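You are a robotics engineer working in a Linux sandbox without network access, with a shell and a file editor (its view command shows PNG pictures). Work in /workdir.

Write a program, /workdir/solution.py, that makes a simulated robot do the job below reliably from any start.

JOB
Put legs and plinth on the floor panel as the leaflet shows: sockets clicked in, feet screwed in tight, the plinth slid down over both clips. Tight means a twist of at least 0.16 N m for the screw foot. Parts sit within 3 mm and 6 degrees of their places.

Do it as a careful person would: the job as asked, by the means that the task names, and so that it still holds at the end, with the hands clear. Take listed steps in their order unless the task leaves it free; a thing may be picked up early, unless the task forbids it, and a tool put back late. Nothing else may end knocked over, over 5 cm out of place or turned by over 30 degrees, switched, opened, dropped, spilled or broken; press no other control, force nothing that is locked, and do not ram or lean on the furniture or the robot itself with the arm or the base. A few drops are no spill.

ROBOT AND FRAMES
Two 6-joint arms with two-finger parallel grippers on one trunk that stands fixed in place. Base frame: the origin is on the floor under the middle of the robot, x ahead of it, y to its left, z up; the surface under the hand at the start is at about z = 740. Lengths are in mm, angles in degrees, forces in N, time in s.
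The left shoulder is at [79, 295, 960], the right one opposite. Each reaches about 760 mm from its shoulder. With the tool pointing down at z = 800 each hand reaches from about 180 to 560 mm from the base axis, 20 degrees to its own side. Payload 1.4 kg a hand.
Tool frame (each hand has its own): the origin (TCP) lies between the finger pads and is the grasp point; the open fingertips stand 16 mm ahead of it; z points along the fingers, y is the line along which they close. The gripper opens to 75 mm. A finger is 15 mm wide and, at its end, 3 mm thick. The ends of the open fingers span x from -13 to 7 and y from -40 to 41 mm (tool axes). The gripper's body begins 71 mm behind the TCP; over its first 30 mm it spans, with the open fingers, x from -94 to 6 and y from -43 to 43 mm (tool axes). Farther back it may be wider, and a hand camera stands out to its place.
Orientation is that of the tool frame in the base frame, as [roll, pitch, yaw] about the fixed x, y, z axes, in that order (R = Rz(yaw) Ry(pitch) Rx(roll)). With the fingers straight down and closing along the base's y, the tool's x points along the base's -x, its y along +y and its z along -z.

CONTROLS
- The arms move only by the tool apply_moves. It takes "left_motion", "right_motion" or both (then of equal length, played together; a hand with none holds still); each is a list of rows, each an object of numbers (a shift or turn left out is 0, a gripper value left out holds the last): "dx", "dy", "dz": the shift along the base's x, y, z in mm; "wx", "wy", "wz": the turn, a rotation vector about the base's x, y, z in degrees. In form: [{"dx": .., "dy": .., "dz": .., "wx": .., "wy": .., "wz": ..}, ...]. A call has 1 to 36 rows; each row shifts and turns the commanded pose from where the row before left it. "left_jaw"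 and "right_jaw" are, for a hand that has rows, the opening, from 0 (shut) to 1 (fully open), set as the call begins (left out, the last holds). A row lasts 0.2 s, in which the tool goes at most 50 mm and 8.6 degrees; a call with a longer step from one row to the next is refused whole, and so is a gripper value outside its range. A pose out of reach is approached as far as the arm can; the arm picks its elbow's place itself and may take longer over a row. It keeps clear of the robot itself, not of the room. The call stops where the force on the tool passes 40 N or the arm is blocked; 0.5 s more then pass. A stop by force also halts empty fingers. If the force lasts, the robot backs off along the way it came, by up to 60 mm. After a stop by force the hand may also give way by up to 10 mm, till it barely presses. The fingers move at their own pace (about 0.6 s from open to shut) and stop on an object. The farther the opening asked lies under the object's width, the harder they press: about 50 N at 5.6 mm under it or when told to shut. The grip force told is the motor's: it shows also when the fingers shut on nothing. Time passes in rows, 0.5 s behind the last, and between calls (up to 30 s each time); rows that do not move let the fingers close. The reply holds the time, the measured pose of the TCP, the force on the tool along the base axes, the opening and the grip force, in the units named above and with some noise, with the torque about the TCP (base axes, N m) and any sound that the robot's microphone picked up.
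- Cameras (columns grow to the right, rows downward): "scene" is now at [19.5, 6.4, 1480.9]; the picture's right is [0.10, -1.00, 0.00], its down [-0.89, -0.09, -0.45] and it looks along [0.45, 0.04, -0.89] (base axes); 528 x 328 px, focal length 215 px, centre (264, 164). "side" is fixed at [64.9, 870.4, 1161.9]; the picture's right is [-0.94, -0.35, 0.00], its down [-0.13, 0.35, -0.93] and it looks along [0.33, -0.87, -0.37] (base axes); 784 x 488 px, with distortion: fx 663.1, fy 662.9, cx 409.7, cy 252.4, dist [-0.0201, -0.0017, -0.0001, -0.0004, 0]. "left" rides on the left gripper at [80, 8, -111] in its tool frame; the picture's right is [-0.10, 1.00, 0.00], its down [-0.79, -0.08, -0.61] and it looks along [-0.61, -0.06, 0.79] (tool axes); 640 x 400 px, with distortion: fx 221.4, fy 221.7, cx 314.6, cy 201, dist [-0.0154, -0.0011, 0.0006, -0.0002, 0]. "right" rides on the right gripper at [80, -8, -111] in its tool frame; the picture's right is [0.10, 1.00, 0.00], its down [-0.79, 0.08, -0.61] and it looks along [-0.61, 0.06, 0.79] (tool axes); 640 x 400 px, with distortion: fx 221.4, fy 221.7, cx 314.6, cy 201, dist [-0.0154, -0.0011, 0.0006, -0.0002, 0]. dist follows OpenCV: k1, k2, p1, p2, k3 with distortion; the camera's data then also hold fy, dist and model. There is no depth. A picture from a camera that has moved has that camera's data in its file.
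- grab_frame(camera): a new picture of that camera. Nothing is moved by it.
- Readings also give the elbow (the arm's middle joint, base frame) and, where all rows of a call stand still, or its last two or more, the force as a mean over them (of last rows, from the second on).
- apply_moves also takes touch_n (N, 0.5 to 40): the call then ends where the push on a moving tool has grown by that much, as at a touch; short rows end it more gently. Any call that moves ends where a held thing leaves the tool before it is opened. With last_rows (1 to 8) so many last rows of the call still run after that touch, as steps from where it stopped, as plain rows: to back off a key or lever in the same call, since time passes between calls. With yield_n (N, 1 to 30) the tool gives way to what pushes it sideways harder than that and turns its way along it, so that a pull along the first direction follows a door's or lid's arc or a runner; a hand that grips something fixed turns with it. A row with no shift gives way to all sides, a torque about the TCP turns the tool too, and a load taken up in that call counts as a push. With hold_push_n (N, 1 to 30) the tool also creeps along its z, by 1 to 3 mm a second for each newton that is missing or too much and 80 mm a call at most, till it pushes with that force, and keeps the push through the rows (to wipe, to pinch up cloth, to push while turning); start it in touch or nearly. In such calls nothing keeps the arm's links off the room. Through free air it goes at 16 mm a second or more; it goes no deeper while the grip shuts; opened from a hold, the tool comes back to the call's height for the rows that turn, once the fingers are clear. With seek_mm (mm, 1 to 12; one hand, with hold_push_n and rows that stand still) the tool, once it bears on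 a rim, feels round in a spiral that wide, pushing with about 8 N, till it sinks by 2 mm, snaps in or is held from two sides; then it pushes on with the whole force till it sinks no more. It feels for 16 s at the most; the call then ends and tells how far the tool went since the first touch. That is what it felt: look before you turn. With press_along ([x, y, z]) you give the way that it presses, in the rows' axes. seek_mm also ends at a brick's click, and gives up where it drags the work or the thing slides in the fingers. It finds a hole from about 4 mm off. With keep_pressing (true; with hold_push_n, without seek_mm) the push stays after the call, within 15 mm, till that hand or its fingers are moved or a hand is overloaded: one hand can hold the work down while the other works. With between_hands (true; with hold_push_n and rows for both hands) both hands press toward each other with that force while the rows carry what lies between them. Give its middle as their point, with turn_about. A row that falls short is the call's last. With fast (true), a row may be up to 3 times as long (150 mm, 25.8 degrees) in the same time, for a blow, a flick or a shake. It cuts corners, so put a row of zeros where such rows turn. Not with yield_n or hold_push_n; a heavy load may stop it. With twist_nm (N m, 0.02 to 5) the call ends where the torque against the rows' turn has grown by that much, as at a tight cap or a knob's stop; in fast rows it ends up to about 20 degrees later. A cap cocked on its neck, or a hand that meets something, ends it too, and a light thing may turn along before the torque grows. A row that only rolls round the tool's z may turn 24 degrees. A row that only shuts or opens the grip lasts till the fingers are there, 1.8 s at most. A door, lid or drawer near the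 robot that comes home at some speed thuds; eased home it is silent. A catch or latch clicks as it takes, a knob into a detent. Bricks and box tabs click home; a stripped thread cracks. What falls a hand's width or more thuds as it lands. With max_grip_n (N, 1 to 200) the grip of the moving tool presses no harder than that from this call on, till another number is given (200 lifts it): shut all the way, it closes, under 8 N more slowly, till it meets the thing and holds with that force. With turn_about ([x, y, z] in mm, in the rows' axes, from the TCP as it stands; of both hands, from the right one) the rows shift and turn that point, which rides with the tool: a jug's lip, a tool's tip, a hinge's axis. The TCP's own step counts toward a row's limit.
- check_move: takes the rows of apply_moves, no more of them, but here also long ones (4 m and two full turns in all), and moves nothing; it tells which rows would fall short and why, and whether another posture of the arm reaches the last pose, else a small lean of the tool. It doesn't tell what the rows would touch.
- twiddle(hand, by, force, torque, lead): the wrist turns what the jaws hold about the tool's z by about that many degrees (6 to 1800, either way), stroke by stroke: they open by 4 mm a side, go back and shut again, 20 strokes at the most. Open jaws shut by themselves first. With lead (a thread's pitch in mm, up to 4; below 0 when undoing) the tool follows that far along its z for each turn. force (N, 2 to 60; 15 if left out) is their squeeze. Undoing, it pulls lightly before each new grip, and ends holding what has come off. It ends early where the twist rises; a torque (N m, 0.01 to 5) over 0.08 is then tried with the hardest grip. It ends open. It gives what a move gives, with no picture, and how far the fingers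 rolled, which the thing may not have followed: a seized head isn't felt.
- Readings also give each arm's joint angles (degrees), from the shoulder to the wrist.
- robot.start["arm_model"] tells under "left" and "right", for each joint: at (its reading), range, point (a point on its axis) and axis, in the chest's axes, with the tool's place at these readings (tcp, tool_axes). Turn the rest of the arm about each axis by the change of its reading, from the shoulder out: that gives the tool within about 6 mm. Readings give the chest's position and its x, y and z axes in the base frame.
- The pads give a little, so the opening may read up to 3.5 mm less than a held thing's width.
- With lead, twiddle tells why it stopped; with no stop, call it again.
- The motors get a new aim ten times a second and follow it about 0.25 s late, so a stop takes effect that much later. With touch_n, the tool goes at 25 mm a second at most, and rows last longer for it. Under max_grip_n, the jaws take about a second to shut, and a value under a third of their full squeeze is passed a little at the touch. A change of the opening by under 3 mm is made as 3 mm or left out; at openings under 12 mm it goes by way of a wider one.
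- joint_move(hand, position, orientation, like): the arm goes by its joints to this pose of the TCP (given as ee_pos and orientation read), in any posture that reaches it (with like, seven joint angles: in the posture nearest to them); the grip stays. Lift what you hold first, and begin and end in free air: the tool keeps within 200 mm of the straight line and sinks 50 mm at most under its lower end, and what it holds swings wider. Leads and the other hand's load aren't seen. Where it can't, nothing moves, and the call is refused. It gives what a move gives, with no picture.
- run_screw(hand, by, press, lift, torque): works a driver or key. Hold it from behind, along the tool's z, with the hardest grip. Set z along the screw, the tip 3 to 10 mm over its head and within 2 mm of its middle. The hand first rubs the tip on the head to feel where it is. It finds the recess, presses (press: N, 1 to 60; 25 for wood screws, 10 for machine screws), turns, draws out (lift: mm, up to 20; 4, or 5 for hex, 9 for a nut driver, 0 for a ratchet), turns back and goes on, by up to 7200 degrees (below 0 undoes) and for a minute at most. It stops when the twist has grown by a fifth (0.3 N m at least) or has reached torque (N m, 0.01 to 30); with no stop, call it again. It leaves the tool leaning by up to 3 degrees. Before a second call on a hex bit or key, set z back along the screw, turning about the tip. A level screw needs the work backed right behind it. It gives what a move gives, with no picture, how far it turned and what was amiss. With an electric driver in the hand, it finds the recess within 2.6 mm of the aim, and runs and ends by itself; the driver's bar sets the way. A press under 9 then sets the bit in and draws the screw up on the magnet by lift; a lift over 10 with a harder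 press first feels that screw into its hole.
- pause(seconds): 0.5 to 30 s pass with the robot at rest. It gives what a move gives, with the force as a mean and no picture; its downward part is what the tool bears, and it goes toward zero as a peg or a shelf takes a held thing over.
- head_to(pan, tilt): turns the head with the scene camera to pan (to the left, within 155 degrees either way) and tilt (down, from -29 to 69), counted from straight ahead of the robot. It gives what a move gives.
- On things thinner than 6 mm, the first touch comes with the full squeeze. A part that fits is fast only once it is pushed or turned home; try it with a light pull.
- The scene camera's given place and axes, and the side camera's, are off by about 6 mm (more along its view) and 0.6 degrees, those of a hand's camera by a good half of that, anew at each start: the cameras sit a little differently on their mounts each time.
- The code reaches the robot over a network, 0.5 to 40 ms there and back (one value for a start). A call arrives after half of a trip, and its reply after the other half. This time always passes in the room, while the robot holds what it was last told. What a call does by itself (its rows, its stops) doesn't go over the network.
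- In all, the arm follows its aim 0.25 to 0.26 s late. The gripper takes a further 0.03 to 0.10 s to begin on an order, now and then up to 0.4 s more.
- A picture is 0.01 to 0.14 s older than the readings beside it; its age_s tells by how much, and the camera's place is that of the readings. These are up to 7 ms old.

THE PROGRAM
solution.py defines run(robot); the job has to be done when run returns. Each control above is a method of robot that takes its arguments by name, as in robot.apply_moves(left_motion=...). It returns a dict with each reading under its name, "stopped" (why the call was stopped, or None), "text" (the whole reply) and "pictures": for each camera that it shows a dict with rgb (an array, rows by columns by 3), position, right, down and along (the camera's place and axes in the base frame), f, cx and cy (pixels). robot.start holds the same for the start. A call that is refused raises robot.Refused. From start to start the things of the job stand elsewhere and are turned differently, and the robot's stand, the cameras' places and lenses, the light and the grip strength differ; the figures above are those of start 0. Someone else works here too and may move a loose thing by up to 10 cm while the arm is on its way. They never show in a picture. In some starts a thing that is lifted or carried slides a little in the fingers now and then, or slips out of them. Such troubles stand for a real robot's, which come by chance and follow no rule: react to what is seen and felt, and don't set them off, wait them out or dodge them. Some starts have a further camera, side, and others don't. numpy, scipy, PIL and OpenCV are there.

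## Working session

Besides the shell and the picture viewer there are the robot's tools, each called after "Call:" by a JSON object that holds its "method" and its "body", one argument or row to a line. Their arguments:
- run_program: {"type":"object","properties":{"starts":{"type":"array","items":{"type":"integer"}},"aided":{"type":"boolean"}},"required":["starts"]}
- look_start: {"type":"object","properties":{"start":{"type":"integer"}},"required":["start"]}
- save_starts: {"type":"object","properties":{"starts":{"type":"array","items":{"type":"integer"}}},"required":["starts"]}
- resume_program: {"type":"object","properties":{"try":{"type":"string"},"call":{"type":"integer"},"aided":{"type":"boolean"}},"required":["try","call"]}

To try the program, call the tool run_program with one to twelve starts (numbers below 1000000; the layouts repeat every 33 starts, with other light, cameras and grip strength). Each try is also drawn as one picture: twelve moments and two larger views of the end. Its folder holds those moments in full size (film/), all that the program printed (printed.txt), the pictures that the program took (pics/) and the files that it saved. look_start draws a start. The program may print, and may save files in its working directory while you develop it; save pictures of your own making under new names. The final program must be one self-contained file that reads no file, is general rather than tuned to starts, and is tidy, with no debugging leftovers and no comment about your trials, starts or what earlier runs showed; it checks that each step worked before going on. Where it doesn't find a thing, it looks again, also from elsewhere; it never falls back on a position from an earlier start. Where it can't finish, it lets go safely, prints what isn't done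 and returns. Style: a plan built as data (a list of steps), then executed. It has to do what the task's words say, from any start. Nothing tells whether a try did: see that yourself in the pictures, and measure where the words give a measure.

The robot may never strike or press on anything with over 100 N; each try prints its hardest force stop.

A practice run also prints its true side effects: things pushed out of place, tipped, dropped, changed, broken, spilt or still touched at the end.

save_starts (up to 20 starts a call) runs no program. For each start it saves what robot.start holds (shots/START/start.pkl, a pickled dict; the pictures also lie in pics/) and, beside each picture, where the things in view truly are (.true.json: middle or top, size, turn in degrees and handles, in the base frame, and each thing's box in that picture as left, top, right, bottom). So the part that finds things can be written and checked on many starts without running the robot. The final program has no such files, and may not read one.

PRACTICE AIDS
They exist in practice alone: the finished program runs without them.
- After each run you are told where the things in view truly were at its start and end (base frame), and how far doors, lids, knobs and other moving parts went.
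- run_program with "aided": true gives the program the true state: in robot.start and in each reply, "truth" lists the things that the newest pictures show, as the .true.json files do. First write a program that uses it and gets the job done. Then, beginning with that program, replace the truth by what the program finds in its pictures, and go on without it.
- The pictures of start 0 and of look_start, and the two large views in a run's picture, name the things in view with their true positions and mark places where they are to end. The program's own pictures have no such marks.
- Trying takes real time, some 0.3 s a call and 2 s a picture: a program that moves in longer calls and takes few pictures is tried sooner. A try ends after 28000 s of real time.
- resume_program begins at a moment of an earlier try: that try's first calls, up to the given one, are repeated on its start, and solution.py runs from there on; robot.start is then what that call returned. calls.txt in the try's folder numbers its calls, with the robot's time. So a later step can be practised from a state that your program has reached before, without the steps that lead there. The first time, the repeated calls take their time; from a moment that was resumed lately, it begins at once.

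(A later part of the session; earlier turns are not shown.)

```bash
cd /workdir && cat src/70_holding.py src/72_scooping.py src/73_fetching.py
```

```text
# ---------------------------------------------------------------- holding a part

NO_FORCE = np.zeros(3)


class Hold:
    """A part in a hand. inside is its pose in the tool's frame; caught, it is in its place and can't be carried off."""

    def __init__(self, bench, part, move):
        self.bench, self.arm, self.part, self.width = bench, move.arm, part, move.width
        self.source, inside = part.place, inverse(self.arm.tool) @ part.place
        self.inside = shifted(inside, (0, -(inside @ move.grasp)[1, 3], 0))
        self.trim, self.caught = np.zeros(6), False

    @property
    def place(self):
        return self.arm.tool @ self.inside

    @property
    def firm(self):
        return -5.5 < self.arm.opening - self.width < 4

    def height_over(self, seat):
        return self.place[2, 3] - seat[2, 3]

    def joints_at(self, places):
        return self.arm.build.joints(places @ inverse(self.inside))

    def aim_for(self, place, force=NO_FORCE):
        """The aim that brings the part to a place, bears its weight and has it push with a force."""
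        kind, joints = self.part.kind, self.joints_at(place)
        return joints + self.trim + self.arm.build.strain(joints, carry(place, kind.middle), force + UP * kind.weight)

    def play(self, path, **options):
        self.arm.play(path, **options)
        if not self.firm:
            raise Setback(f"the {self.part.kind.name} has slipped from the fingers")

    def carry_to(self, place):
        self.trim = np.zeros(6)
        load = carry(self.inside, self.part.kind.shape.points[::5])
        self.play(route(self.arm, self.aim_for(place), self.bench.obstacles(self.part), self.width, load))

    def glide(self, place, force=NO_FORCE, mm=8):
        """Move the part straight to a place."""
        count = rows_needed(self.place, place, mm, 4)
        path = self.joints_at(np.r_[[self.place], between(self.place, place, count)])
        leads = np.linspace(self.arm.aim - path[0], self.aim_for(place, force) - path[-1], count + 1)
        self.play(eased(self.arm.aim, (path + leads)[1:]))

    def settle(self, place):
        self.arm.settle(place @ inverse(self.inside), tries=2)
        self.trim = self.trim + self.arm.aim - self.aim_for(place)

    def stir(self, place, force, swings):
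        """Push the part toward a place while it swings to and fro by each of the steps in turn."""
        steps = np.concatenate([np.outer(np.sin(np.arange(1, 9) * np.pi / 4), swing) for swing in swings])
        shares = np.minimum(np.arange(1, len(steps) + 1) / 3, 1)
        middles = self.arm.aim + np.outer(shares, self.aim_for(place, force) - self.arm.aim)
        self.play(middles + self.joints_at(nudged(place, steps)) - self.joints_at(place))

    def look(self, spread=1.0, watcher=None):
        """Find how the part lies in the fingers, by the hand's own camera or the other's. Gives the picture."""
        kind, view = self.part.kind, (watcher or self.arm).look()
        if watcher:
            self.play([self.arm.aim])
            view.covers.append((hand_shape(round(self.width)), self.arm.tool))
        tool, place = self.arm.tool, self.place
        lever = place[:3, 3] - carry(tool, (0, 0, 8))
        slack = np.array((3, 3, 3, 1, 2, 1) if kind is PLINTHS else (3, 1.5, 3, 2, 7, 6))
        others = self.bench.things(self.part)

        def fitted(guess, width, tries):
            return locate(kind.shape, guess, [view], doubt(width * slack, tool, lever), others, tries)

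        fit = fitted(place, spread, int(15 + 20 * spread))
        rivals = [fitted(raised(fit.place, -slide), 0.7, 3) for slide in (6, 12, 18, 24)]
        rivals += [fitted(guess, 0.7, 3) for guess in turned_alikes(kind, fit.place, [view], others)]
        if fit.support < 0.45:
            rivals += [fitted(place, 3, 75), *(fitted(raised(place, -slide), 1, 15) for slide in (10, 20))]
        fit = likeliest(kind, [fit, *(rival for rival in rivals if rival.support > 0.42)], [view], others, 0.05)
        if fit.support < 0.3:
            raise Setback(f"the {kind.name} can't be made out in the fingers")
        self.inside = inverse(tool) @ fit.place
        return view

    def sight(self, slot, seat, spread=1.0, watcher=None):
        """Measure the part and the panel in one picture. Gives the seat as it is seen there."""
        view = self.look(spread, watcher)
        self.part.place = self.place
        return slot.nearest(self.bench.measure_panel(view), seat)

    def let_go(self, lift=PICK_LIFT):
        arm = self.arm
        arm.relax()
        self.part.place = self.place
        arm.set_fingers(opening_for(self.width))
        self.bench.hold = None
        withdraw(arm, lift)


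def withdraw(arm, lift=PICK_LIFT):
    """Take open fingers up and away from what is between them."""
    tool = arm.aimed
    path = arm.build.joints(np.r_[between(tool, raised(tool, lift), math.ceil(lift / 12)), [hover_of(tool, lift)]])
    reachable = list(itertools.takewhile(lambda joints: joint_room(joints) > 0, path))
    arm.play(eased(arm.aim, reachable or [arm.aim]))


def come_over(bench, part, move, replan):
    """Bring a hand over a part and look at it, till the grasp that suits what is seen is at hand."""
    for _ in range(4):
        arm, tool = move.arm, part.place @ move.grasp
        bench.park(bench.other(arm))
        bench.go(arm, arm.build.joints(hover_of(tool, PICK_LIFT)), opening_for(move.width))
        if not bench.confirm(part, [arm.look()]):
            raise Setback(f"the {part.kind.name} isn't where it was")
        seen = part.place @ move.grasp
        cost = crowding(arm, seen[None], np.array([move.width]), PICK_LIFT, bench.obstacles(part))[0]
        if np.abs(step_to(tool, seen)).max() < 6 and np.isfinite(cost):
            return move
        move = replan()
        if move is None:
            break
    raise Setback(f"no sure grasp on the {part.kind.name} was found")


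def come_down(bench, arm, tool):
    """Lower open fingers to a tool pose from over it."""
    arm.line(raised(tool, PICK_LIFT))
    arm.line(raised(tool, 2), 10)
    if arm.distance_to(tool) < 9:
        arm.settle(tool)
    miss = arm.tool[:3, 3] - tool[:3, 3]
    if np.hypot(*miss[:2]) > 4 or miss[2] > 4:
        tips = carry(arm.tool, np.concatenate(both_fingers(np.array([[1, 1.5, 16]]), arm.opening)))
        bench.bumps += [(BUMP, pose(tip)) for tip in tips if tip[2] < TRAY_CLUTTER_Z + 5]
        withdraw(arm)
        raise Setback("something is in the fingers' way")


def take(bench, part, move):
    """Come down on a part from over it, and grip it."""
    arm = move.arm
    come_down(bench, arm, part.place @ move.grasp)
    tool = arm.tool
    arm.set_fingers(0, max_grip_n=200)
    hold = Hold(bench, part, move)
    if not hold.firm or arm.distance_to(tool) > 7:
        arm.set_fingers(opening_for(move.width))
        withdraw(arm)
        raise Setback(f"the {part.kind.name} wasn't gripped as meant")
    bench.hold = hold
    return hold


def lift_off(hold, spread=1.0):
    heights = [PICK_LIFT, PICK_LIFT + TABLE_Z - lowest(hold.part.kind, hold.place),
               *(slot.kind.entry + 15 for slot in hold.bench.entered_by(hold.part))]
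    hold.glide(raised(hold.place, max(heights)), mm=10)
    hold.look(spread)
    hold.part.place = hold.place


def set_down(hold, place):
    """Stand the part at a place, let go, and see how it has come to rest."""
    hold.carry_to(raised(place, PICK_LIFT))
    with contextlib.suppress(Setback):
        hold.look(0.5)
    hold.glide(raised(place, 8))
    hold.settle(raised(place, 8))
    hold.glide(raised(place, -1), -UP * 2, mm=4)
    if hold.height_over(place) > 4:
        hold.glide(raised(place, -1), -UP * 6, mm=4)
    if hold.height_over(place) > 6:
        raise Setback(f"something is under the {hold.part.kind.name}")
    hold.let_go()
    if not hold.bench.confirm(hold.part, [hold.arm.look()], spread=2):
        raise Setback(f"the {hold.part.kind.name} didn't stay where it was set down")
# ---------------------------------------------------------------- scooping up what no plain grasp reaches

SCOOP_RUN, SCOOP_RISE = 12, 12  # a fingertip starts so far from the edge, and so high


@dataclass
class Scoop:
    """One fingertip slides along the table to an edge; as the fingers shut, the part swings into line with them.

    In the part's frame: the grasp that comes of it, the point where the edge meets the table, the ways in and up."""

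    grasp: np.ndarray
    width: float
    cost: float
    swing: float
    edge: np.ndarray
    way: np.ndarray
    up: np.ndarray
    depth: float
    narrowing: tuple = ()  # openings on the way to shutting

    def tool(self, opening, depth):
        """The tool's pose with the lower fingertip on the table, that far past the edge."""
        side = np.cross(self.up, self.way)
        tool = pose(rotation=turn(side * self.swing) @ self.grasp[:3, :3])
        tips = (carry(tool, corners) for corners in both_fingers(FINGER_TIP[:4], opening))
        tip = min(tips, key=lambda corners: corners.mean(0) @ self.up)
        foremost = self.way * (tip @ self.way).max() + self.up * (tip @ self.up).min() + side * (tip @ side).mean()
        return shifted(tool, self.edge + self.way * depth - foremost)

    def stages(self):
        """Where the open hand starts and where it ends, both somewhat raised."""
        return [shifted(self.tool(opening_for(self.width), depth), self.up * SCOOP_RISE)
                for depth in (-SCOOP_RUN, self.depth)]


@functools.cache
def scoops_on(kind):
    """A clip is scooped by the wall of its ring, a plinth that lies on its rails by its upper edge."""
    scoops = []
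    if kind is CLIPS:
        for angle, side, lean in itertools.product(range(140, 401, 10), (90, -90), range(32, 53, 3)):
            out = turn(UP * angle)[:, 0]
            grasp = pose(out * 19 + UP * 21) @ pointing(angle + side)
            scoops.append(Scoop(grasp, 6, lean / 4, -lean, out * 21, -out, UP, 3, (20, 14)))
    if kind is PLINTHS:
        for x, yaw, pitch, swing in itertools.product(range(-80, 81, 20), (0, 180), range(0, 55, 3), (30, 35, 40)):
            grasp = pose((x, BOARD / 2, 87)) @ pointing(yaw, pitch) @ pose((0, 0, -16))
            cost = abs(x) / 10 + pitch / 20 + swing / 10
            scoops.append(Scoop(grasp, BOARD, cost, swing, np.array([x, -9, 100]), -UP, np.array([0, 1, 0]), 14))
    return [scoop for scoop in scoops if carry(scoop.stages[1], hand_points(round(opening_for(scoop.width)))[1])
            .dot(scoop.up).min() > scoop.edge @ scoop.up + SCOOP_RISE + 2]


def plan_scoop(bench, part):
    """The best scoop for a part, as a move that has the scoop's start for its grasp."""
    scoops = [scoop for scoop in scoops_on(part.kind) if part.place[2, :3] @ scoop.up > 0.8]
    moves = []
    for arm in bench.arms if scoops else ():
        starts, ends = part.place @ np.swapaxes([scoop.stages for scoop in scoops], 0, 1)
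        costs = np.maximum(reach_costs(arm, starts, Site(part.place)), reach_costs(arm, ends, Site(part.place)))
        costs += [scoop.cost for scoop in scoops]
        for k in np.argsort(costs)[:min(40, np.isfinite(costs).sum())]:
            tools, widths = np.array([starts[k], ends[k]]), np.full(2, scoops[k].width)
            cost = 2 * REGRASP_COST + costs[k] + crowding(arm, tools, widths, PICK_LIFT, bench.obstacles(part)).max()
            moves.append(Move(cost, arm, scoops[k].stages[0], scoops[k].width, None, False, scoops[k]))
    return min((move for move in moves if np.isfinite(move.cost)), key=lambda move: move.cost, default=None)


def scoop_up(bench, part, move):
    """Come down before a part, slide a fingertip up to it, and shut the fingers while that one stays on the table."""
    arm, scoop, wide = move.arm, move.scoop, opening_for(move.width)
    come_down(bench, arm, part.place @ move.grasp)
    start = part.place @ scoop.tool(wide, -SCOOP_RUN)
    arm.line(shifted(arm.aimed, start[:3, 3] - arm.tool[:3, 3] - UP * 4), 4)
    for opening in (wide, *scoop.narrowing):
        goal = part.place @ scoop.tool(opening, scoop.depth)
        sink = max(0, start[2, 3] - goal[2, 3])
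        for again in range(4 if opening == wide else 1):
            shift = (goal - arm.tool)[:3, 3] * (1, 1, 0) - UP * sink
            if not again or shift @ part.place[:3, :3] @ scoop.way > 2:
                arm.line(shifted(arm.aimed, shift), 4, opening=opening)
        start = goal
    arm.set_fingers(0, max_grip_n=200)
    bench.hold = hold = Hold(bench, part, move)
    hold.inside = inverse(scoop.grasp)
    hold.source = raised(hold.place, max(0, TABLE_Z - lowest(part.kind, hold.place)))
    return hold
# ---------------------------------------------------------------- fetching a part


def plan_way(bench, part, ends):
    """A part's first move on its way to one of the ends. It is scooped up if plain grasps are very awkward."""
    moves = [bench.plan_move(part, ends)]
    if moves[0] is None or moves[0].cost > 5 * REGRASP_COST:
        moves.append(plan_scoop(bench, part))
    return min(filter(None, moves), key=lambda move: move.cost, default=None)


def fetch(bench, part, move, ends, slot=None):
    """Take a part, changing the grasp on the way as needed. Gives the hold and the end that it suits."""
    for _ in range(4):
        if move is None:
            break
        move = come_over(bench, part, move, lambda: plan_way(bench, part, ends))
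        hold = (scoop_up if move.scoop else take)(bench, part, move)
        if move.last and slot and slot.has_entered(bench.panel, part.place):
            return hold, move.goal
        lift_off(hold, 2 if move.scoop else 1)
        move = bench.plan_move(part, ends) or move
        if move.scoop:
            break
        if move.last:
            return hold, move.goal
        set_down(hold, move.goal)
        move = plan_way(bench, part, ends)
    raise Setback(f"no way was found to bring the {part.kind.name} to its place")


def put_aside(bench, part):
    """Move a loose part to where it is out of the way."""
    ends = bench.resting_sites(part)
    set_down(*fetch(bench, part, plan_way(bench, part, ends), ends))
```

```bash
cd /workdir && cat src/75_fitting.py src/78_screwing.py src/80_plan.py; cat harness.py
```

```text
# ---------------------------------------------------------------- putting parts in

SEARCHES = {  # how far a part swings sideways (mm) and is turned (degrees) in each round of feeling for the way in
    SOCKETS: ((6, 0), (8, 0), (10, 0), (10, 3), (10, -3), (12, 0), (12, 5), (12, -5)),
    TUBES: ((6, 0), (7, 8), (7, -8), (8, 0), (7, 16), (7, -16), (7, 24), (7, -24), (7, -32), (9, -12), (9, 4), (9, 20)),
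    CLIPS: ((6, 0), (8, 0), (10, 0), (10, 0), (12, 0), (12, 0), (14, 0)),
    FEET: ((6, 0), (8, 0), (10, 0), (10, 0), (12, 0), (12, 0)),
}
SHAKES = ((2, 0), (3, 5), (4, 8), (7, 8), (12, 5))  # push (N) and swing (mm) for a part that sticks on its way down
PRESSES = (8, 14, 19, 23, 27, 31, 35, 38)
MOST_LAG = 135  # the robot takes an arm that trails its aim by much more for blocked
PANEL_WITHIN, PANEL_DRAWN_TO = 445, 420


def choose_part(bench, slot):
    """The loose part that is easiest to bring to a slot, its first move, and the ways that it may end."""
    kind = slot.kind
    parts = [part for part in bench.loose if part.kind is kind and slot.has_entered(bench.panel, part.place)]
    if not parts:
        parts, slot.turned = [part for part in bench.loose if part.kind is kind], 0
    ends = [Site(place, kind.entry + 20, pressed=kind is SOCKETS) for place in slot.poses(bench.panel)]
    if not parts:
        raise Setback(f"no {kind.name} was found")
    for direct in (True, False):
        moves = [bench.plan_move(part, ends, regrasp=False) if direct else plan_way(bench, part, ends) for part in parts]
        options = sorted((option for option in zip(parts, moves) if option[1]), key=lambda option: option[1].cost)
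        if options and (not direct or options[0][1].cost < 2 * REGRASP_COST):
            return *options[0], ends
    raise Setback(f"no way was found to bring a {kind.name} to its place")


def cross(radius, direction):
    return [np.r_[turn(UP * angle)[:, 0] * radius, 0, 0, 0] for angle in (direction, direction + 90)]


def feel_way_in(hold, slot, seat):
    """Rest the part on what takes it and stir it about till it drops in. Gives the seat as it was felt."""
    entry = slot.kind.entry
    inside = entry - (9 if slot.kind is TUBES else 3)  # a tube also sinks a little when its flats don't match
    hold.carry_to(raised(seat, entry + 18))
    for _ in range(3):
        seat = hold.sight(slot, seat)
        hold.glide(raised(seat, entry + 7), mm=6)
        seat = hold.sight(slot, seat, 0.4)
        hold.settle(raised(seat, entry + 4))
        hold.glide(raised(seat, entry - 3), -UP * 2.5, mm=3)
        for count, (radius, yaw) in enumerate(SEARCHES[slot.kind]):
            height = hold.height_over(seat)
            if height < inside:
                break
            hold.stir(raised(seat, min(entry, height) - 3) @ yawed(yaw), -UP * 3, cross(radius, 34 * count))
        seat = hold.sight(slot, seat, 0.4)
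        step = step_to(seat, hold.place)
        if step[2] < inside + 1 and slot.kind.in_line(step):
            return nudged(seat, step * (1, 1, 0, 0, 0, slot.kind is not CLIPS))
        hold.glide(raised(hold.place, entry + 18 - step[2]))
    raise Setback(f"{slot.name} didn't find its way in")


def work_down(hold, seat, sideways=NO_FORCE):
    """Slide a part down to its seat, shaking it the harder the more it sticks. Tells whether it got there."""
    along, across, about = np.r_[seat[:3, 0], 0, 0, 0], np.r_[seat[:3, 1], 0, 0, 0], np.r_[0, 0, 0, UP]
    ways = {PLINTHS: (along, along), TUBES: (along, across, about)}.get(hold.part.kind, (along, across))
    level = 0
    for _ in range(25):
        (push, swing), height = SHAKES[level], hold.height_over(seat)
        lower, force = raised(seat, max(height - 14, -1)), sideways - UP * push
        if swing:
            hold.stir(lower, force, swing * np.array(ways))
        else:
            hold.glide(lower, force, mm=5)
        level += hold.height_over(seat) > height - 2
        if hold.height_over(seat) < 1 or level == len(SHAKES) or (level > 1 and hold.height_over(seat) < 2.5):
            break
    return hold.height_over(seat) < 2.5


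def true_up(hold, slot, seat, watcher=None):
    """Shift and turn a part that has play in its seat till it is seen in the middle of that."""
    for _ in range(4):
        seat = hold.sight(slot, seat, 0.4, watcher)
        step = step_to(hold.place, seat) * ((1, 1, 0, 0, 0, 0) if watcher else (0, 0, 0, 0, 0, 1))
        if np.linalg.norm(step) < 1.5:
            break
        step = np.clip(step, -5, 5)
        hold.play([hold.arm.aim + hold.joints_at(nudged(hold.place, step)) - hold.joints_at(hold.place)] * 2)
    return seat


def click_in(hold, slot, seat):
    """Press a socket ever harder till it snaps home. Tells whether it is in."""
    arm, start = hold.arm, hold.arm.joints
    strain = arm.build.strain(start, hold.place[:3, 3], -UP)
    arm.sounds.clear()
    for force in PRESSES:
        path = joint_path(arm, [arm.aim, start + strain * force], 12, 3)
        path = path[np.linalg.norm(arm.build.tool(path)[:, :3, 3] - arm.tool[:3, 3], axis=1) < MOST_LAG]
        if arm.sounds or not len(path):
            break
        try:
            hold.play(path)
        except Stopped:
            break
    snapped = any("snap" in sound for sound in arm.sounds)
    arm.relax()
    seat = hold.sight(slot, seat, 0.4)
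    return hold.height_over(seat) < (3.5 if snapped else 1.2)


def leave_in(hold, slot, watcher=None):
    """Let go of a part in its slot, and see that it stays as it should."""
    bench, part = hold.bench, hold.part
    hold.let_go(slot.kind.entry + 20)
    bench.loose.remove(part)
    slot.part = part
    bench.check(slot, watcher or hold.arm)


def put_in(bench, slot):
    hold, seat = fetch(bench, *choose_part(bench, slot), slot)
    if not slot.has_entered(bench.panel, hold.place):
        seat = feel_way_in(hold, slot, seat)
    hold.caught = True
    if slot.kind is SOCKETS:
        slot.fast = click_in(hold, slot, seat)
        if not slot.fast:
            raise Setback(f"{slot.name} didn't click in")
    else:
        work_down(hold, seat)
    if slot.kind is CLIPS:
        true_up(hold, slot, seat)
    leave_in(hold, slot)


def hang_plinth(bench, slot):
    """Set the plinth's face against the clips' tabs and slide it down, while the other hand's camera watches."""
    hold, seat = fetch(bench, *choose_part(bench, slot), slot)
    watcher, out, entry = bench.other(hold.arm), seat[:3, 1], slot.kind.entry
    if not slot.has_entered(bench.panel, hold.place):
        hold.carry_to(shifted(seat, UP * (entry + 23) + out * 14))
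    hold.part.place = hold.place
    bench.watch(watcher, carry(seat, box((-149, -105, 105, 149), (0,), (0, 30, 70))), -out)
    for _ in range(3):
        for gap, spread in ((14, 1), (4, 0.5)) if not slot.has_entered(bench.panel, hold.place) else ():
            seat = hold.sight(slot, seat, spread, watcher)
            hold.glide(shifted(seat, UP * entry + out * gap), mm=5)
            hold.settle(shifted(seat, UP * entry + out * gap))
        hold.glide(shifted(seat, UP * min(entry, hold.height_over(seat)) - out * 1.5), -out * 2.5, mm=3)
        if work_down(hold, shifted(seat, -out * 1.5), -out * 2):
            hold.glide(seat, -UP * 2, mm=3)
            seat = true_up(hold, slot, seat, watcher)
            hold.caught = slot.holds(seat, hold.place, leeway=1.3)
            if hold.caught:
                return leave_in(hold, slot, watcher)
        hold.stir(raised(seat, entry), NO_FORCE, [np.r_[seat[:3, 0] * 5, 0, 0, 0]] * 2)
        hold.glide(shifted(seat, UP * (entry + 23) + out * 14))
    raise Setback("the plinth didn't slide down over the clips")


def draw_panel_near(bench, slot):
    """Slide the panel toward the robot by a socket that is fast in it, so that the far legs can be pressed."""
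    part = slot.part
    goal = shifted(part.place, (PANEL_DRAWN_TO - bench.panel[0, 3], 0, 0))
    ends = [Site(goal, PICK_LIFT, pressed=True)]
    move = bench.plan_move(part, ends, regrasp=False)
    if move is None:
        raise Setback("no grasp was found by which to draw the panel nearer")
    hold = take(bench, part, come_over(bench, part, move, lambda: bench.plan_move(part, ends, regrasp=False)))
    hold.caught, start = True, hold.place
    goal = shifted(start, goal[:3, 3] - part.place[:3, 3])
    for place in [*between(start, goal, rows_needed(start, goal, 12, 5)), goal, goal]:
        aim = hold.arm.aim + hold.joints_at(nudged(hold.place, np.clip(step_to(hold.place, place), -15, 15))) - hold.arm.joints
        if hold.arm.distance_to(hold.arm.build.tool(aim)) < MOST_LAG / 1.5:
            hold.play(joint_path(hold.arm, [hold.arm.aim, aim], 5, 2))
    hold.arm.relax()
    bench.move_panel(hold.place @ inverse(start) @ bench.panel)
    hold.let_go()
    bench.surveyed = False
# ---------------------------------------------------------------- screwing feet tight

LONGEST_STROKE, TURN_PER_ROW = 200, 16
FREE_TURN = THREAD_TURN - 60
LIGHT_GRIP, FIRM_GRIP = 10, 30  # N: with either, the fingers slip before the panel would turn along
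SNUG, TIGHT = 0.12, 0.42  # N m
DISC_WIDTH, DISC_OPENING = 54, 66


def disc_grasps(foot, pitch, yaws):
    """Tool poses with the fingertips on the rim of the disc of a foot whose origin is at that point."""
    point = foot + UP * (FOOT_HEIGHT - DISC + 3.5)
    return np.array([tool for tool, _, _ in grasps_at(point, DISC_WIDTH, 16, yaws, (pitch,), corner=5)])


@dataclass
class Stroke:
    """A hand's clockwise turn about a foot's axis, from the first yaw to the last."""

    arm: Arm
    pitch: float
    first: float
    last: float

    @property
    def yaw(self):
        middle = (self.first + self.last) / 2
        return middle + wrapped(heading(self.arm.tool[:, 1]) - 90 - middle)

    @property
    def gripping(self):
        return abs(self.arm.opening - DISC_WIDTH) < 5

    def aims(self, foot, end, push=0.0, sink=0.0):
        count = 1 + max(1, math.ceil(abs(end - self.yaw) / TURN_PER_ROW))
        tools = disc_grasps(foot, self.pitch, np.linspace(self.yaw, end, count))
        path = self.arm.build.joints(shifted(tools, np.linspace(0, -sink * UP, count)))
        return np.array([joints + self.arm.build.strain(joints, foot, -UP * push) for joints in path])

    def sweep(self, aims, opening, wait, **options):
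        self.arm.play(np.r_[[aims[0]] * wait, eased(aims[0], aims[1:])], opening, fast=True, **options)

    def go_back(self, foot):
        self.sweep(self.aims(foot, self.first), DISC_OPENING, 2)

    def spin(self, foot, angle):
        """Turn the foot quickly by that angle, following it down its thread."""
        sink = THREAD_LENGTH * angle / THREAD_TURN
        self.sweep(self.aims(foot, self.yaw - angle, 1.5, sink), 0, 4, max_grip_n=LIGHT_GRIP)

    def pull(self, foot):
        """Turn in small steps till the stroke ends or the twist is well over what is asked. Tells whether it is."""
        arm = self.arm
        arm.set_fingers(0, max_grip_n=FIRM_GRIP)
        for _ in range(LONGEST_STROKE // 6):
            before, after = self.aims(foot, self.yaw - (12 if arm.torque[2] < SNUG else 4))
            arm.play([arm.aim + (after - before) * share for share in (0.5, 1, 1)])
            if arm.torque[2] > TIGHT or self.yaw < self.last + 6 or not self.gripping:
                break
        return arm.torque[2] > TIGHT and self.gripping


def choose_stroke(bench, slot):
    yaws, options = np.arange(270, -271, -10), []
    foot = carry(bench.panel, (*slot.spot, FEET.seat - THREAD_LENGTH))
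    obstacles = bench.obstacles(slot.part)
    for arm, pitch in itertools.product(bench.arms, range(-20, 51, 10)):
        tools = disc_grasps(foot, pitch, yaws)
        costs = reach_costs(arm, tools, Site(pose(foot), PICK_LIFT + THREAD_LENGTH))
        some = np.isfinite(costs)
        costs[some] += crowding(arm, tools[some], np.full(some.sum(), DISC_WIDTH), PICK_LIFT, obstacles)
        for length in range(3, LONGEST_STROKE // 10 + 1):
            means = np.lib.stride_tricks.sliding_window_view(costs, length + 1).mean(1)
            first = means.argmin()
            stroke = Stroke(arm, pitch, yaws[first], yaws[first + length])
            options.append((means[first] + abs(pitch + 5) / 20 + 60 / length, stroke))
    cost, stroke = min(options, key=lambda option: option[0])
    if np.isinf(cost):
        raise Setback(f"{slot.name} can't be turned from anywhere")
    return stroke


def tighten(bench, slot):
    """Turn a foot stroke by stroke: quickly while it is sure to run free, then feeling for the twist."""
    stroke, part = choose_stroke(bench, slot), slot.part
    arm, sweep = stroke.arm, stroke.first - stroke.last
    bench.park(bench.other(arm))
    bench.go(arm, arm.build.joints(hover_of(disc_grasps(part.place[:3, 3], stroke.pitch, [stroke.first])[0], PICK_LIFT)))
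    view = arm.look()
    bench.measure_panel(view)
    if not bench.confirm(part, [view]) or not slot.has_entered(bench.panel, part.place):
        bench.unseat(slot)
        raise Setback(f"{slot.name} isn't in its tube")

    def foot():
        return np.r_[part.place[:2, 3], slot.poses(bench.panel)[0][2, 3]]

    if abs(foot()[2] - part.place[2, 3]) > 4:
        slot.turned = np.clip(slot.turned + (foot()[2] - part.place[2, 3]) * THREAD_TURN / THREAD_LENGTH, 0, THREAD_TURN)
    come_down(bench, arm, disc_grasps(foot(), stroke.pitch, [stroke.first])[0])
    arm.set_fingers(DISC_OPENING)
    for _ in range(math.ceil(1.5 * THREAD_TURN / sweep) + 2):
        angle = min(sweep, FREE_TURN - slot.turned)
        if angle > 0:
            stroke.spin(foot(), angle)
            slot.turned += angle * stroke.gripping
        if slot.turned >= FREE_TURN and stroke.yaw > stroke.last + 20:
            slot.fast = stroke.pull(foot())
        if slot.fast or not stroke.gripping:
            break
        stroke.go_back(foot())
    part.place = pose(foot())
    arm.relax()
    arm.set_fingers(FULL_OPENING)
    withdraw(arm)
    if not slot.fast:
        raise Setback(f"{slot.name} didn't get tight")
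    bench.check(slot, arm)
# ---------------------------------------------------------------- the plan

MOST_SETBACKS, MOST_SETBACKS_A_STEP = 24, 7


@dataclass
class Step:
    name: str
    done: Callable[[], bool]
    do: Callable[[], None]
    setbacks: int = 0


def free_hands(bench):
    """Let go of what is held: where it is if it is caught there or has gone, else where it can stand."""
    hold = bench.hold
    if hold is None:
        return
    hold.arm.relax()
    if hold.caught or not hold.firm:
        return hold.let_go()
    withdraw(hold.arm, 20)
    hold.part.place = hold.place
    bench.park(bench.other(hold.arm))
    move = bench.plan_move(hold.part, bench.resting_sites(hold.part), regrasp=False)
    set_down(hold, move.goal if move else hold.source)


def take_stock(bench):
    free_hands(bench)
    bench.survey()


def steps_for(bench, slot):
    steps = [
        Step(f"make room for {slot.name}", lambda: slot.part or not bench.in_the_way(slot),
             lambda: put_aside(bench, bench.in_the_way(slot)[0])),
        Step(f"put in {slot.name}", lambda: slot.part,
             lambda: (hang_plinth if slot.kind is PLINTHS else put_in)(bench, slot)),
    ]
    if slot.kind is FEET:
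        steps.append(Step(f"screw {slot.name} tight", lambda: slot.fast, lambda: tighten(bench, slot)))
    return steps


def assembly_steps(bench):
    """The leaflet's steps: sockets (the nearest first), tubes, clips, plinth, feet."""
    first, *sockets = sorted(bench.slots[:SOCKETS.count], key=lambda slot: slot.poses(bench.panel)[0][0, 3])
    return [
        *steps_for(bench, first),
        Step("draw the panel within reach", lambda: bench.panel[0, 3] < PANEL_WITHIN or all(s.part for s in sockets),
             lambda: draw_panel_near(bench, first)),
        *(step for slot in sockets + bench.slots[SOCKETS.count:] for step in steps_for(bench, slot)),
        Step("look the work over", lambda: bench.inspected, bench.inspect),
    ]


def execute(bench, plan):
    """Do the first step that isn't done, again and again. Tells whether all have got done."""
    for _ in range(3 * len(plan) + 3 * MOST_SETBACKS):
        step = next((step for step in plan if not step.done()), None)
        if step is None:
            return True
        if step.setbacks >= MOST_SETBACKS_A_STEP or bench.setbacks >= MOST_SETBACKS:
            break
        try:
            step.do()
        except Exception as trouble:
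            print(f"{step.name}: {trouble}")
            step.setbacks, bench.setbacks = step.setbacks + 1, bench.setbacks + 1
            bench.surveyed = isinstance(trouble, Flaw)
    return False


def stand_clear(bench):
    for action in (free_hands, free_hands, lambda _: bench.hold and bench.hold.let_go(),
                   *(functools.partial(Bench.park, arm=arm, wary=True) for arm in bench.arms * 2)):
            action(bench)


def run(robot):
    bench = Bench(robot)
    plan = [Step("find the panel and the parts", lambda: bench.surveyed, lambda: take_stock(bench))]
    if execute(bench, plan):
        plan += assembly_steps(bench)
        execute(bench, plan)
    stand_clear(bench)
    undone = [slot.name for slot in bench.slots if not slot.done]
    print(f"Not done: {', '.join(undone)}." if undone else "All parts are in place.")
import os, pickle, threading, time, traceback, sys, io
np.set_printoptions(precision=1, suppress=True, linewidth=200)
def watchdog(sec):
    t = threading.Timer(sec, lambda: os._exit(3)); t.daemon = True; t.start()
LOGF = []
def log(*a):
    if not LOGF: LOGF.append(open('log.txt', 'w'))
    print(*a, file=LOGF[0], flush=True)
class Spy:
    """counts calls; keeps truth"""
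    def __init__(s, r): s.r = r; s.start = r.start; s.Refused = r.Refused; s.n = 0; s.pic = 0; s.t = 0; s.truth = list(r.start.get('truth') or []); s.calls = open('trace.txt', 'w')
    def __getattr__(s, k):
        f = getattr(s.r, k)
        def g(**a):
            try: d = f(**a)
            except s.Refused as e: s.n += 1; log('REFUSED', k, e); raise
            s.n += 1; s.t = d.get('time', s.t)
            if d.get('truth'): s.truth = d['truth']
            h = 'left' if 'left_motion' in a else 'right'
            if k == 'apply_moves':
                print(s.n, s.t, h[0], len(a[h + '_motion']), {x: round(y, 2) for x, y in a.items() if 'motion' not in x} or '', d[h + '_ee_pos'], 'F', d[h + '_force'], 'T', d[h + '_torque'], 'o', d[h + '_opening'], d.get('heard') or '', d['stopped'] or '', file=s.calls, flush=True)
            if d.get('stopped') or d.get('heard'): log(f'   !! #{s.n}', d.get('stopped'), d.get('heard'))
            if 'out of reach' in d.get('text', ''): log(f'   !! #{s.n}', [l for l in d['text'].split('\n') if 'reach' in l][0][:300])
            return d
        return g
G = globals(); SPY = []; DEPTH = [0]; VIEWS = []
NAMED = ['SOCKETS', 'TUBES', 'CLIPS', 'FEET', 'PLINTHS', 'BUMP']
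CLASSES = ['Bench', 'Arm', 'Build', 'Part', 'Slot', 'Hold']
class P(pickle.Pickler):
    def persistent_id(s, o):
        if isinstance(o, Spy): return 'robot'
        if isinstance(o, (Kind, Shape)): return [n for n in NAMED if G[n] is o][0]
        if isinstance(o, type) and o.__name__ in CLASSES: return o.__name__
class U(pickle.Unpickler):
    def persistent_load(s, n): return SPY[0] if n == 'robot' else G[n]
def checkpoint(bench):
    for a in bench.arms: a.reply = {k: v for k, v in a.reply.items() if k != 'pictures'}
    P(open(f'cp{SPY[0].n}.pkl', 'wb')).dump(bench)
def brief(x):
    if isinstance(x, np.ndarray) and x.shape == (4, 4): return f'<{x[:3, 3].round(1)} y{heading(x[:, 0]):.0f} t{tilt_of(x):.0f}>'
    if isinstance(x, Part): return f'{x.kind.name}{brief(x.place)}'
    if isinstance(x, (Slot, Arm)): return x.name
    if isinstance(x, Move):
        if x.scoop: return f'Scoop({x.cost:.1f} {x.arm.name} swing {x.scoop.swing} edge {x.scoop.edge.round()} {turn_of(x.scoop.grasp @ DOWN).round()})'
        return f'Move({x.cost:.1f} {x.arm.name} w{x.width:.0f} at goal {turn_of(x.goal @ x.grasp @ DOWN).round()} {brief(x.goal)} {"last" if x.last else "rest"})'
    if isinstance(x, Fit): return f'Fit({x.support:.2f} n{x.seen:.0f})'
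    if isinstance(x, Stroke): return f'Stroke({x.arm.name} {x.pitch} {x.first} {x.last})'
    if isinstance(x, (tuple, list)): return ' '.join(map(brief, x[:3])) if len(x) < 4 else ''
    if isinstance(x, (bool, np.bool_)) or x is None: return str(x)
    if isinstance(x, (float, int)): return f'{x:.1f}'
    return ''
def truth_near(kind, place):
    c = [t for t in SPY[0].truth if t['name'].endswith(kind.name)]
    if not c: return ''
    m = carry(place, kind.middle); t = min(c, key=lambda t: np.linalg.norm(np.array(t['centre']) - m))
    return f'TRUE d{(m - t["centre"]).round()} y{t["yaw"]:.0f} t{t["tilt"]}'
def trace(owner, name, post=None, pre=False):
    f = owner[name] if isinstance(owner, dict) else getattr(owner, name)
    def g(*a, **k):
        ind = ' ' * DEPTH[0]; t = time.time()
        if pre: log(f'{ind}{name}(', *filter(None, map(brief, a)), f') #{SPY[0].n}'); DEPTH[0] += 1
        try: r = f(*a, **k)
        finally: DEPTH[0] -= pre
        if post: log(f'{ind}{name} #{SPY[0].n}', post(r, *a), *([f'({time.time() - t:.0f}s)'] if time.time() - t > 6 else []))
        return r
    if isinstance(owner, dict): owner[name] = g
    else: setattr(owner, name, g)
FITS = []
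_locate = locate
def locate(shape, guess, *a, **k):
    f = _locate(shape, guess, *a, **k); FITS.append((shape, f, step_to(guess, f.place))); return f
def fits():
    s = ' '.join(f'{"" if sh in [k.shape for k in KINDS] else "P"}{f.support:.2f}/{f.seen:.0f}{d.round().astype(int)}'.replace('  ', ' ').replace('[ ', '[') for sh, f, d in FITS[-4:]); FITS.clear(); return s
_look = Arm.look
def look(arm):
    v = _look(arm); VIEWS.append((arm.name, SPY[0].n, v.joints, v.opening)); return v
Arm.look = look
def state(h, seat): return f'e{step_to(seat, h.place).round(1)} F{h.arm.force}'
for n in ('put_in', 'hang_plinth', 'tighten', 'draw_panel_near', 'put_aside', 'free_hands', 'set_down', 'scoop_up'): trace(G, n, pre=True)
trace(G, 'choose_part', lambda r, *a: brief(r[:2]))
trace(G, 'choose_stroke', lambda r, *a: brief(r))
trace(G, 'take', lambda h, b, p, m: f'o{h.arm.opening} e{step_to(p.place @ m.grasp, h.arm.tool).round(1)} tool {turn_of(h.arm.tool @ DOWN).round()}')
trace(G, 'plan_scoop', lambda r, *a: brief(r))
trace(G, 'lift_off', lambda r, h, *a: fits() + ' ' + truth_near(h.part.kind, h.place))
trace(G, 'work_down', lambda r, h, seat, *a: f'{r} ' + state(h, seat))
trace(G, 'click_in', lambda r, h, slot, seat: f'{r}')
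trace(Hold, 'stir', lambda r, h, place, f, sw: f'{np.linalg.norm(sw[0]):.0f} ' + state(h, place))
trace(Hold, 'sight', lambda seat, h, *a: fits() + ' ' + state(h, seat))
trace(Stroke, 'spin', lambda r, s, foot, sink: f'o{s.arm.opening} F{s.arm.force} T{s.arm.torque[2]:.2f}')
trace(Stroke, 'pull', lambda r, s, foot: f'{r} yaw {s.yaw:.0f} F{s.arm.force} T{s.arm.torque[2]:.2f}')
trace(Bench, 'confirm', lambda r, b, p, *a: f'{r} {brief(p)} {fits()} ' + truth_near(p.kind, p.place))
trace(Bench, 'sits', lambda r, b, s, v, panel, l: f'{r} {s.name} {fits()} ' + truth_near(s.kind, s.nearest(panel, s.part.place)))
trace(Bench, 'plan_move', lambda r, b, p, *a: brief(r))
trace(Bench, 'calibrate', lambda r, b: brief(b.panel))
trace(Bench, 'survey', lambda r, b: f'panel {brief(b.panel)} missing {[(k.name, n) for k, n in b.missing().items()]}' + ''.join('\n      ' + brief(p) for p in b.loose))
_Step = Step
def Step(name, done, do):
    def do2():
        log(f'== {name} #{SPY[0].n} t={SPY[0].t} real={time.time() - T0:.0f}'); checkpoint(BENCH[0])
        if any(name.startswith(s) for s in STOP_AT) or time.time() - T0 > LIMIT or BENCH[0].setbacks >= MAXSET: raise KeyboardInterrupt
        try: do()
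        except Setback as e: log('SETBACK', e); raise
        except Exception: log('CRASH', traceback.format_exc()); raise
    return _Step(name, done, do2)
_Bench = Bench; BENCH = []; T0 = time.time(); RESUME = None; STOP_AT = (); LIMIT = 4200; MAXSET = 8
_run = run
def run(robot):
    watchdog(9000); SPY.append(Spy(robot)); spy = SPY[0]
    def make(_):
        if RESUME:
            G['Bench'] = _Bench; BENCH.append(U(open(f'/workdir/runs/{RESUME[0]}/cp{RESUME[1]}.pkl', 'rb')).load()); spy.n = RESUME[1]
        else: G['Bench'] = _Bench; BENCH.append(_Bench(spy))
        return BENCH[0]
    G['Bench'] = make
    try: _run(spy)
    except KeyboardInterrupt: pass
    except Exception: log(traceback.format_exc()); print('CRASH', traceback.format_exc()[-300:])
    log(f'END #{spy.n} t={spy.t} real={time.time() - T0:.0f}')
    pickle.dump(dict(views=VIEWS, errors=[a.build.errors for a in BENCH[0].arms], mounts=[a.build.stated_mount for a in BENCH[0].arms], white=[a.white for a in BENCH[0].arms]), open('views.pkl', 'wb'))
```

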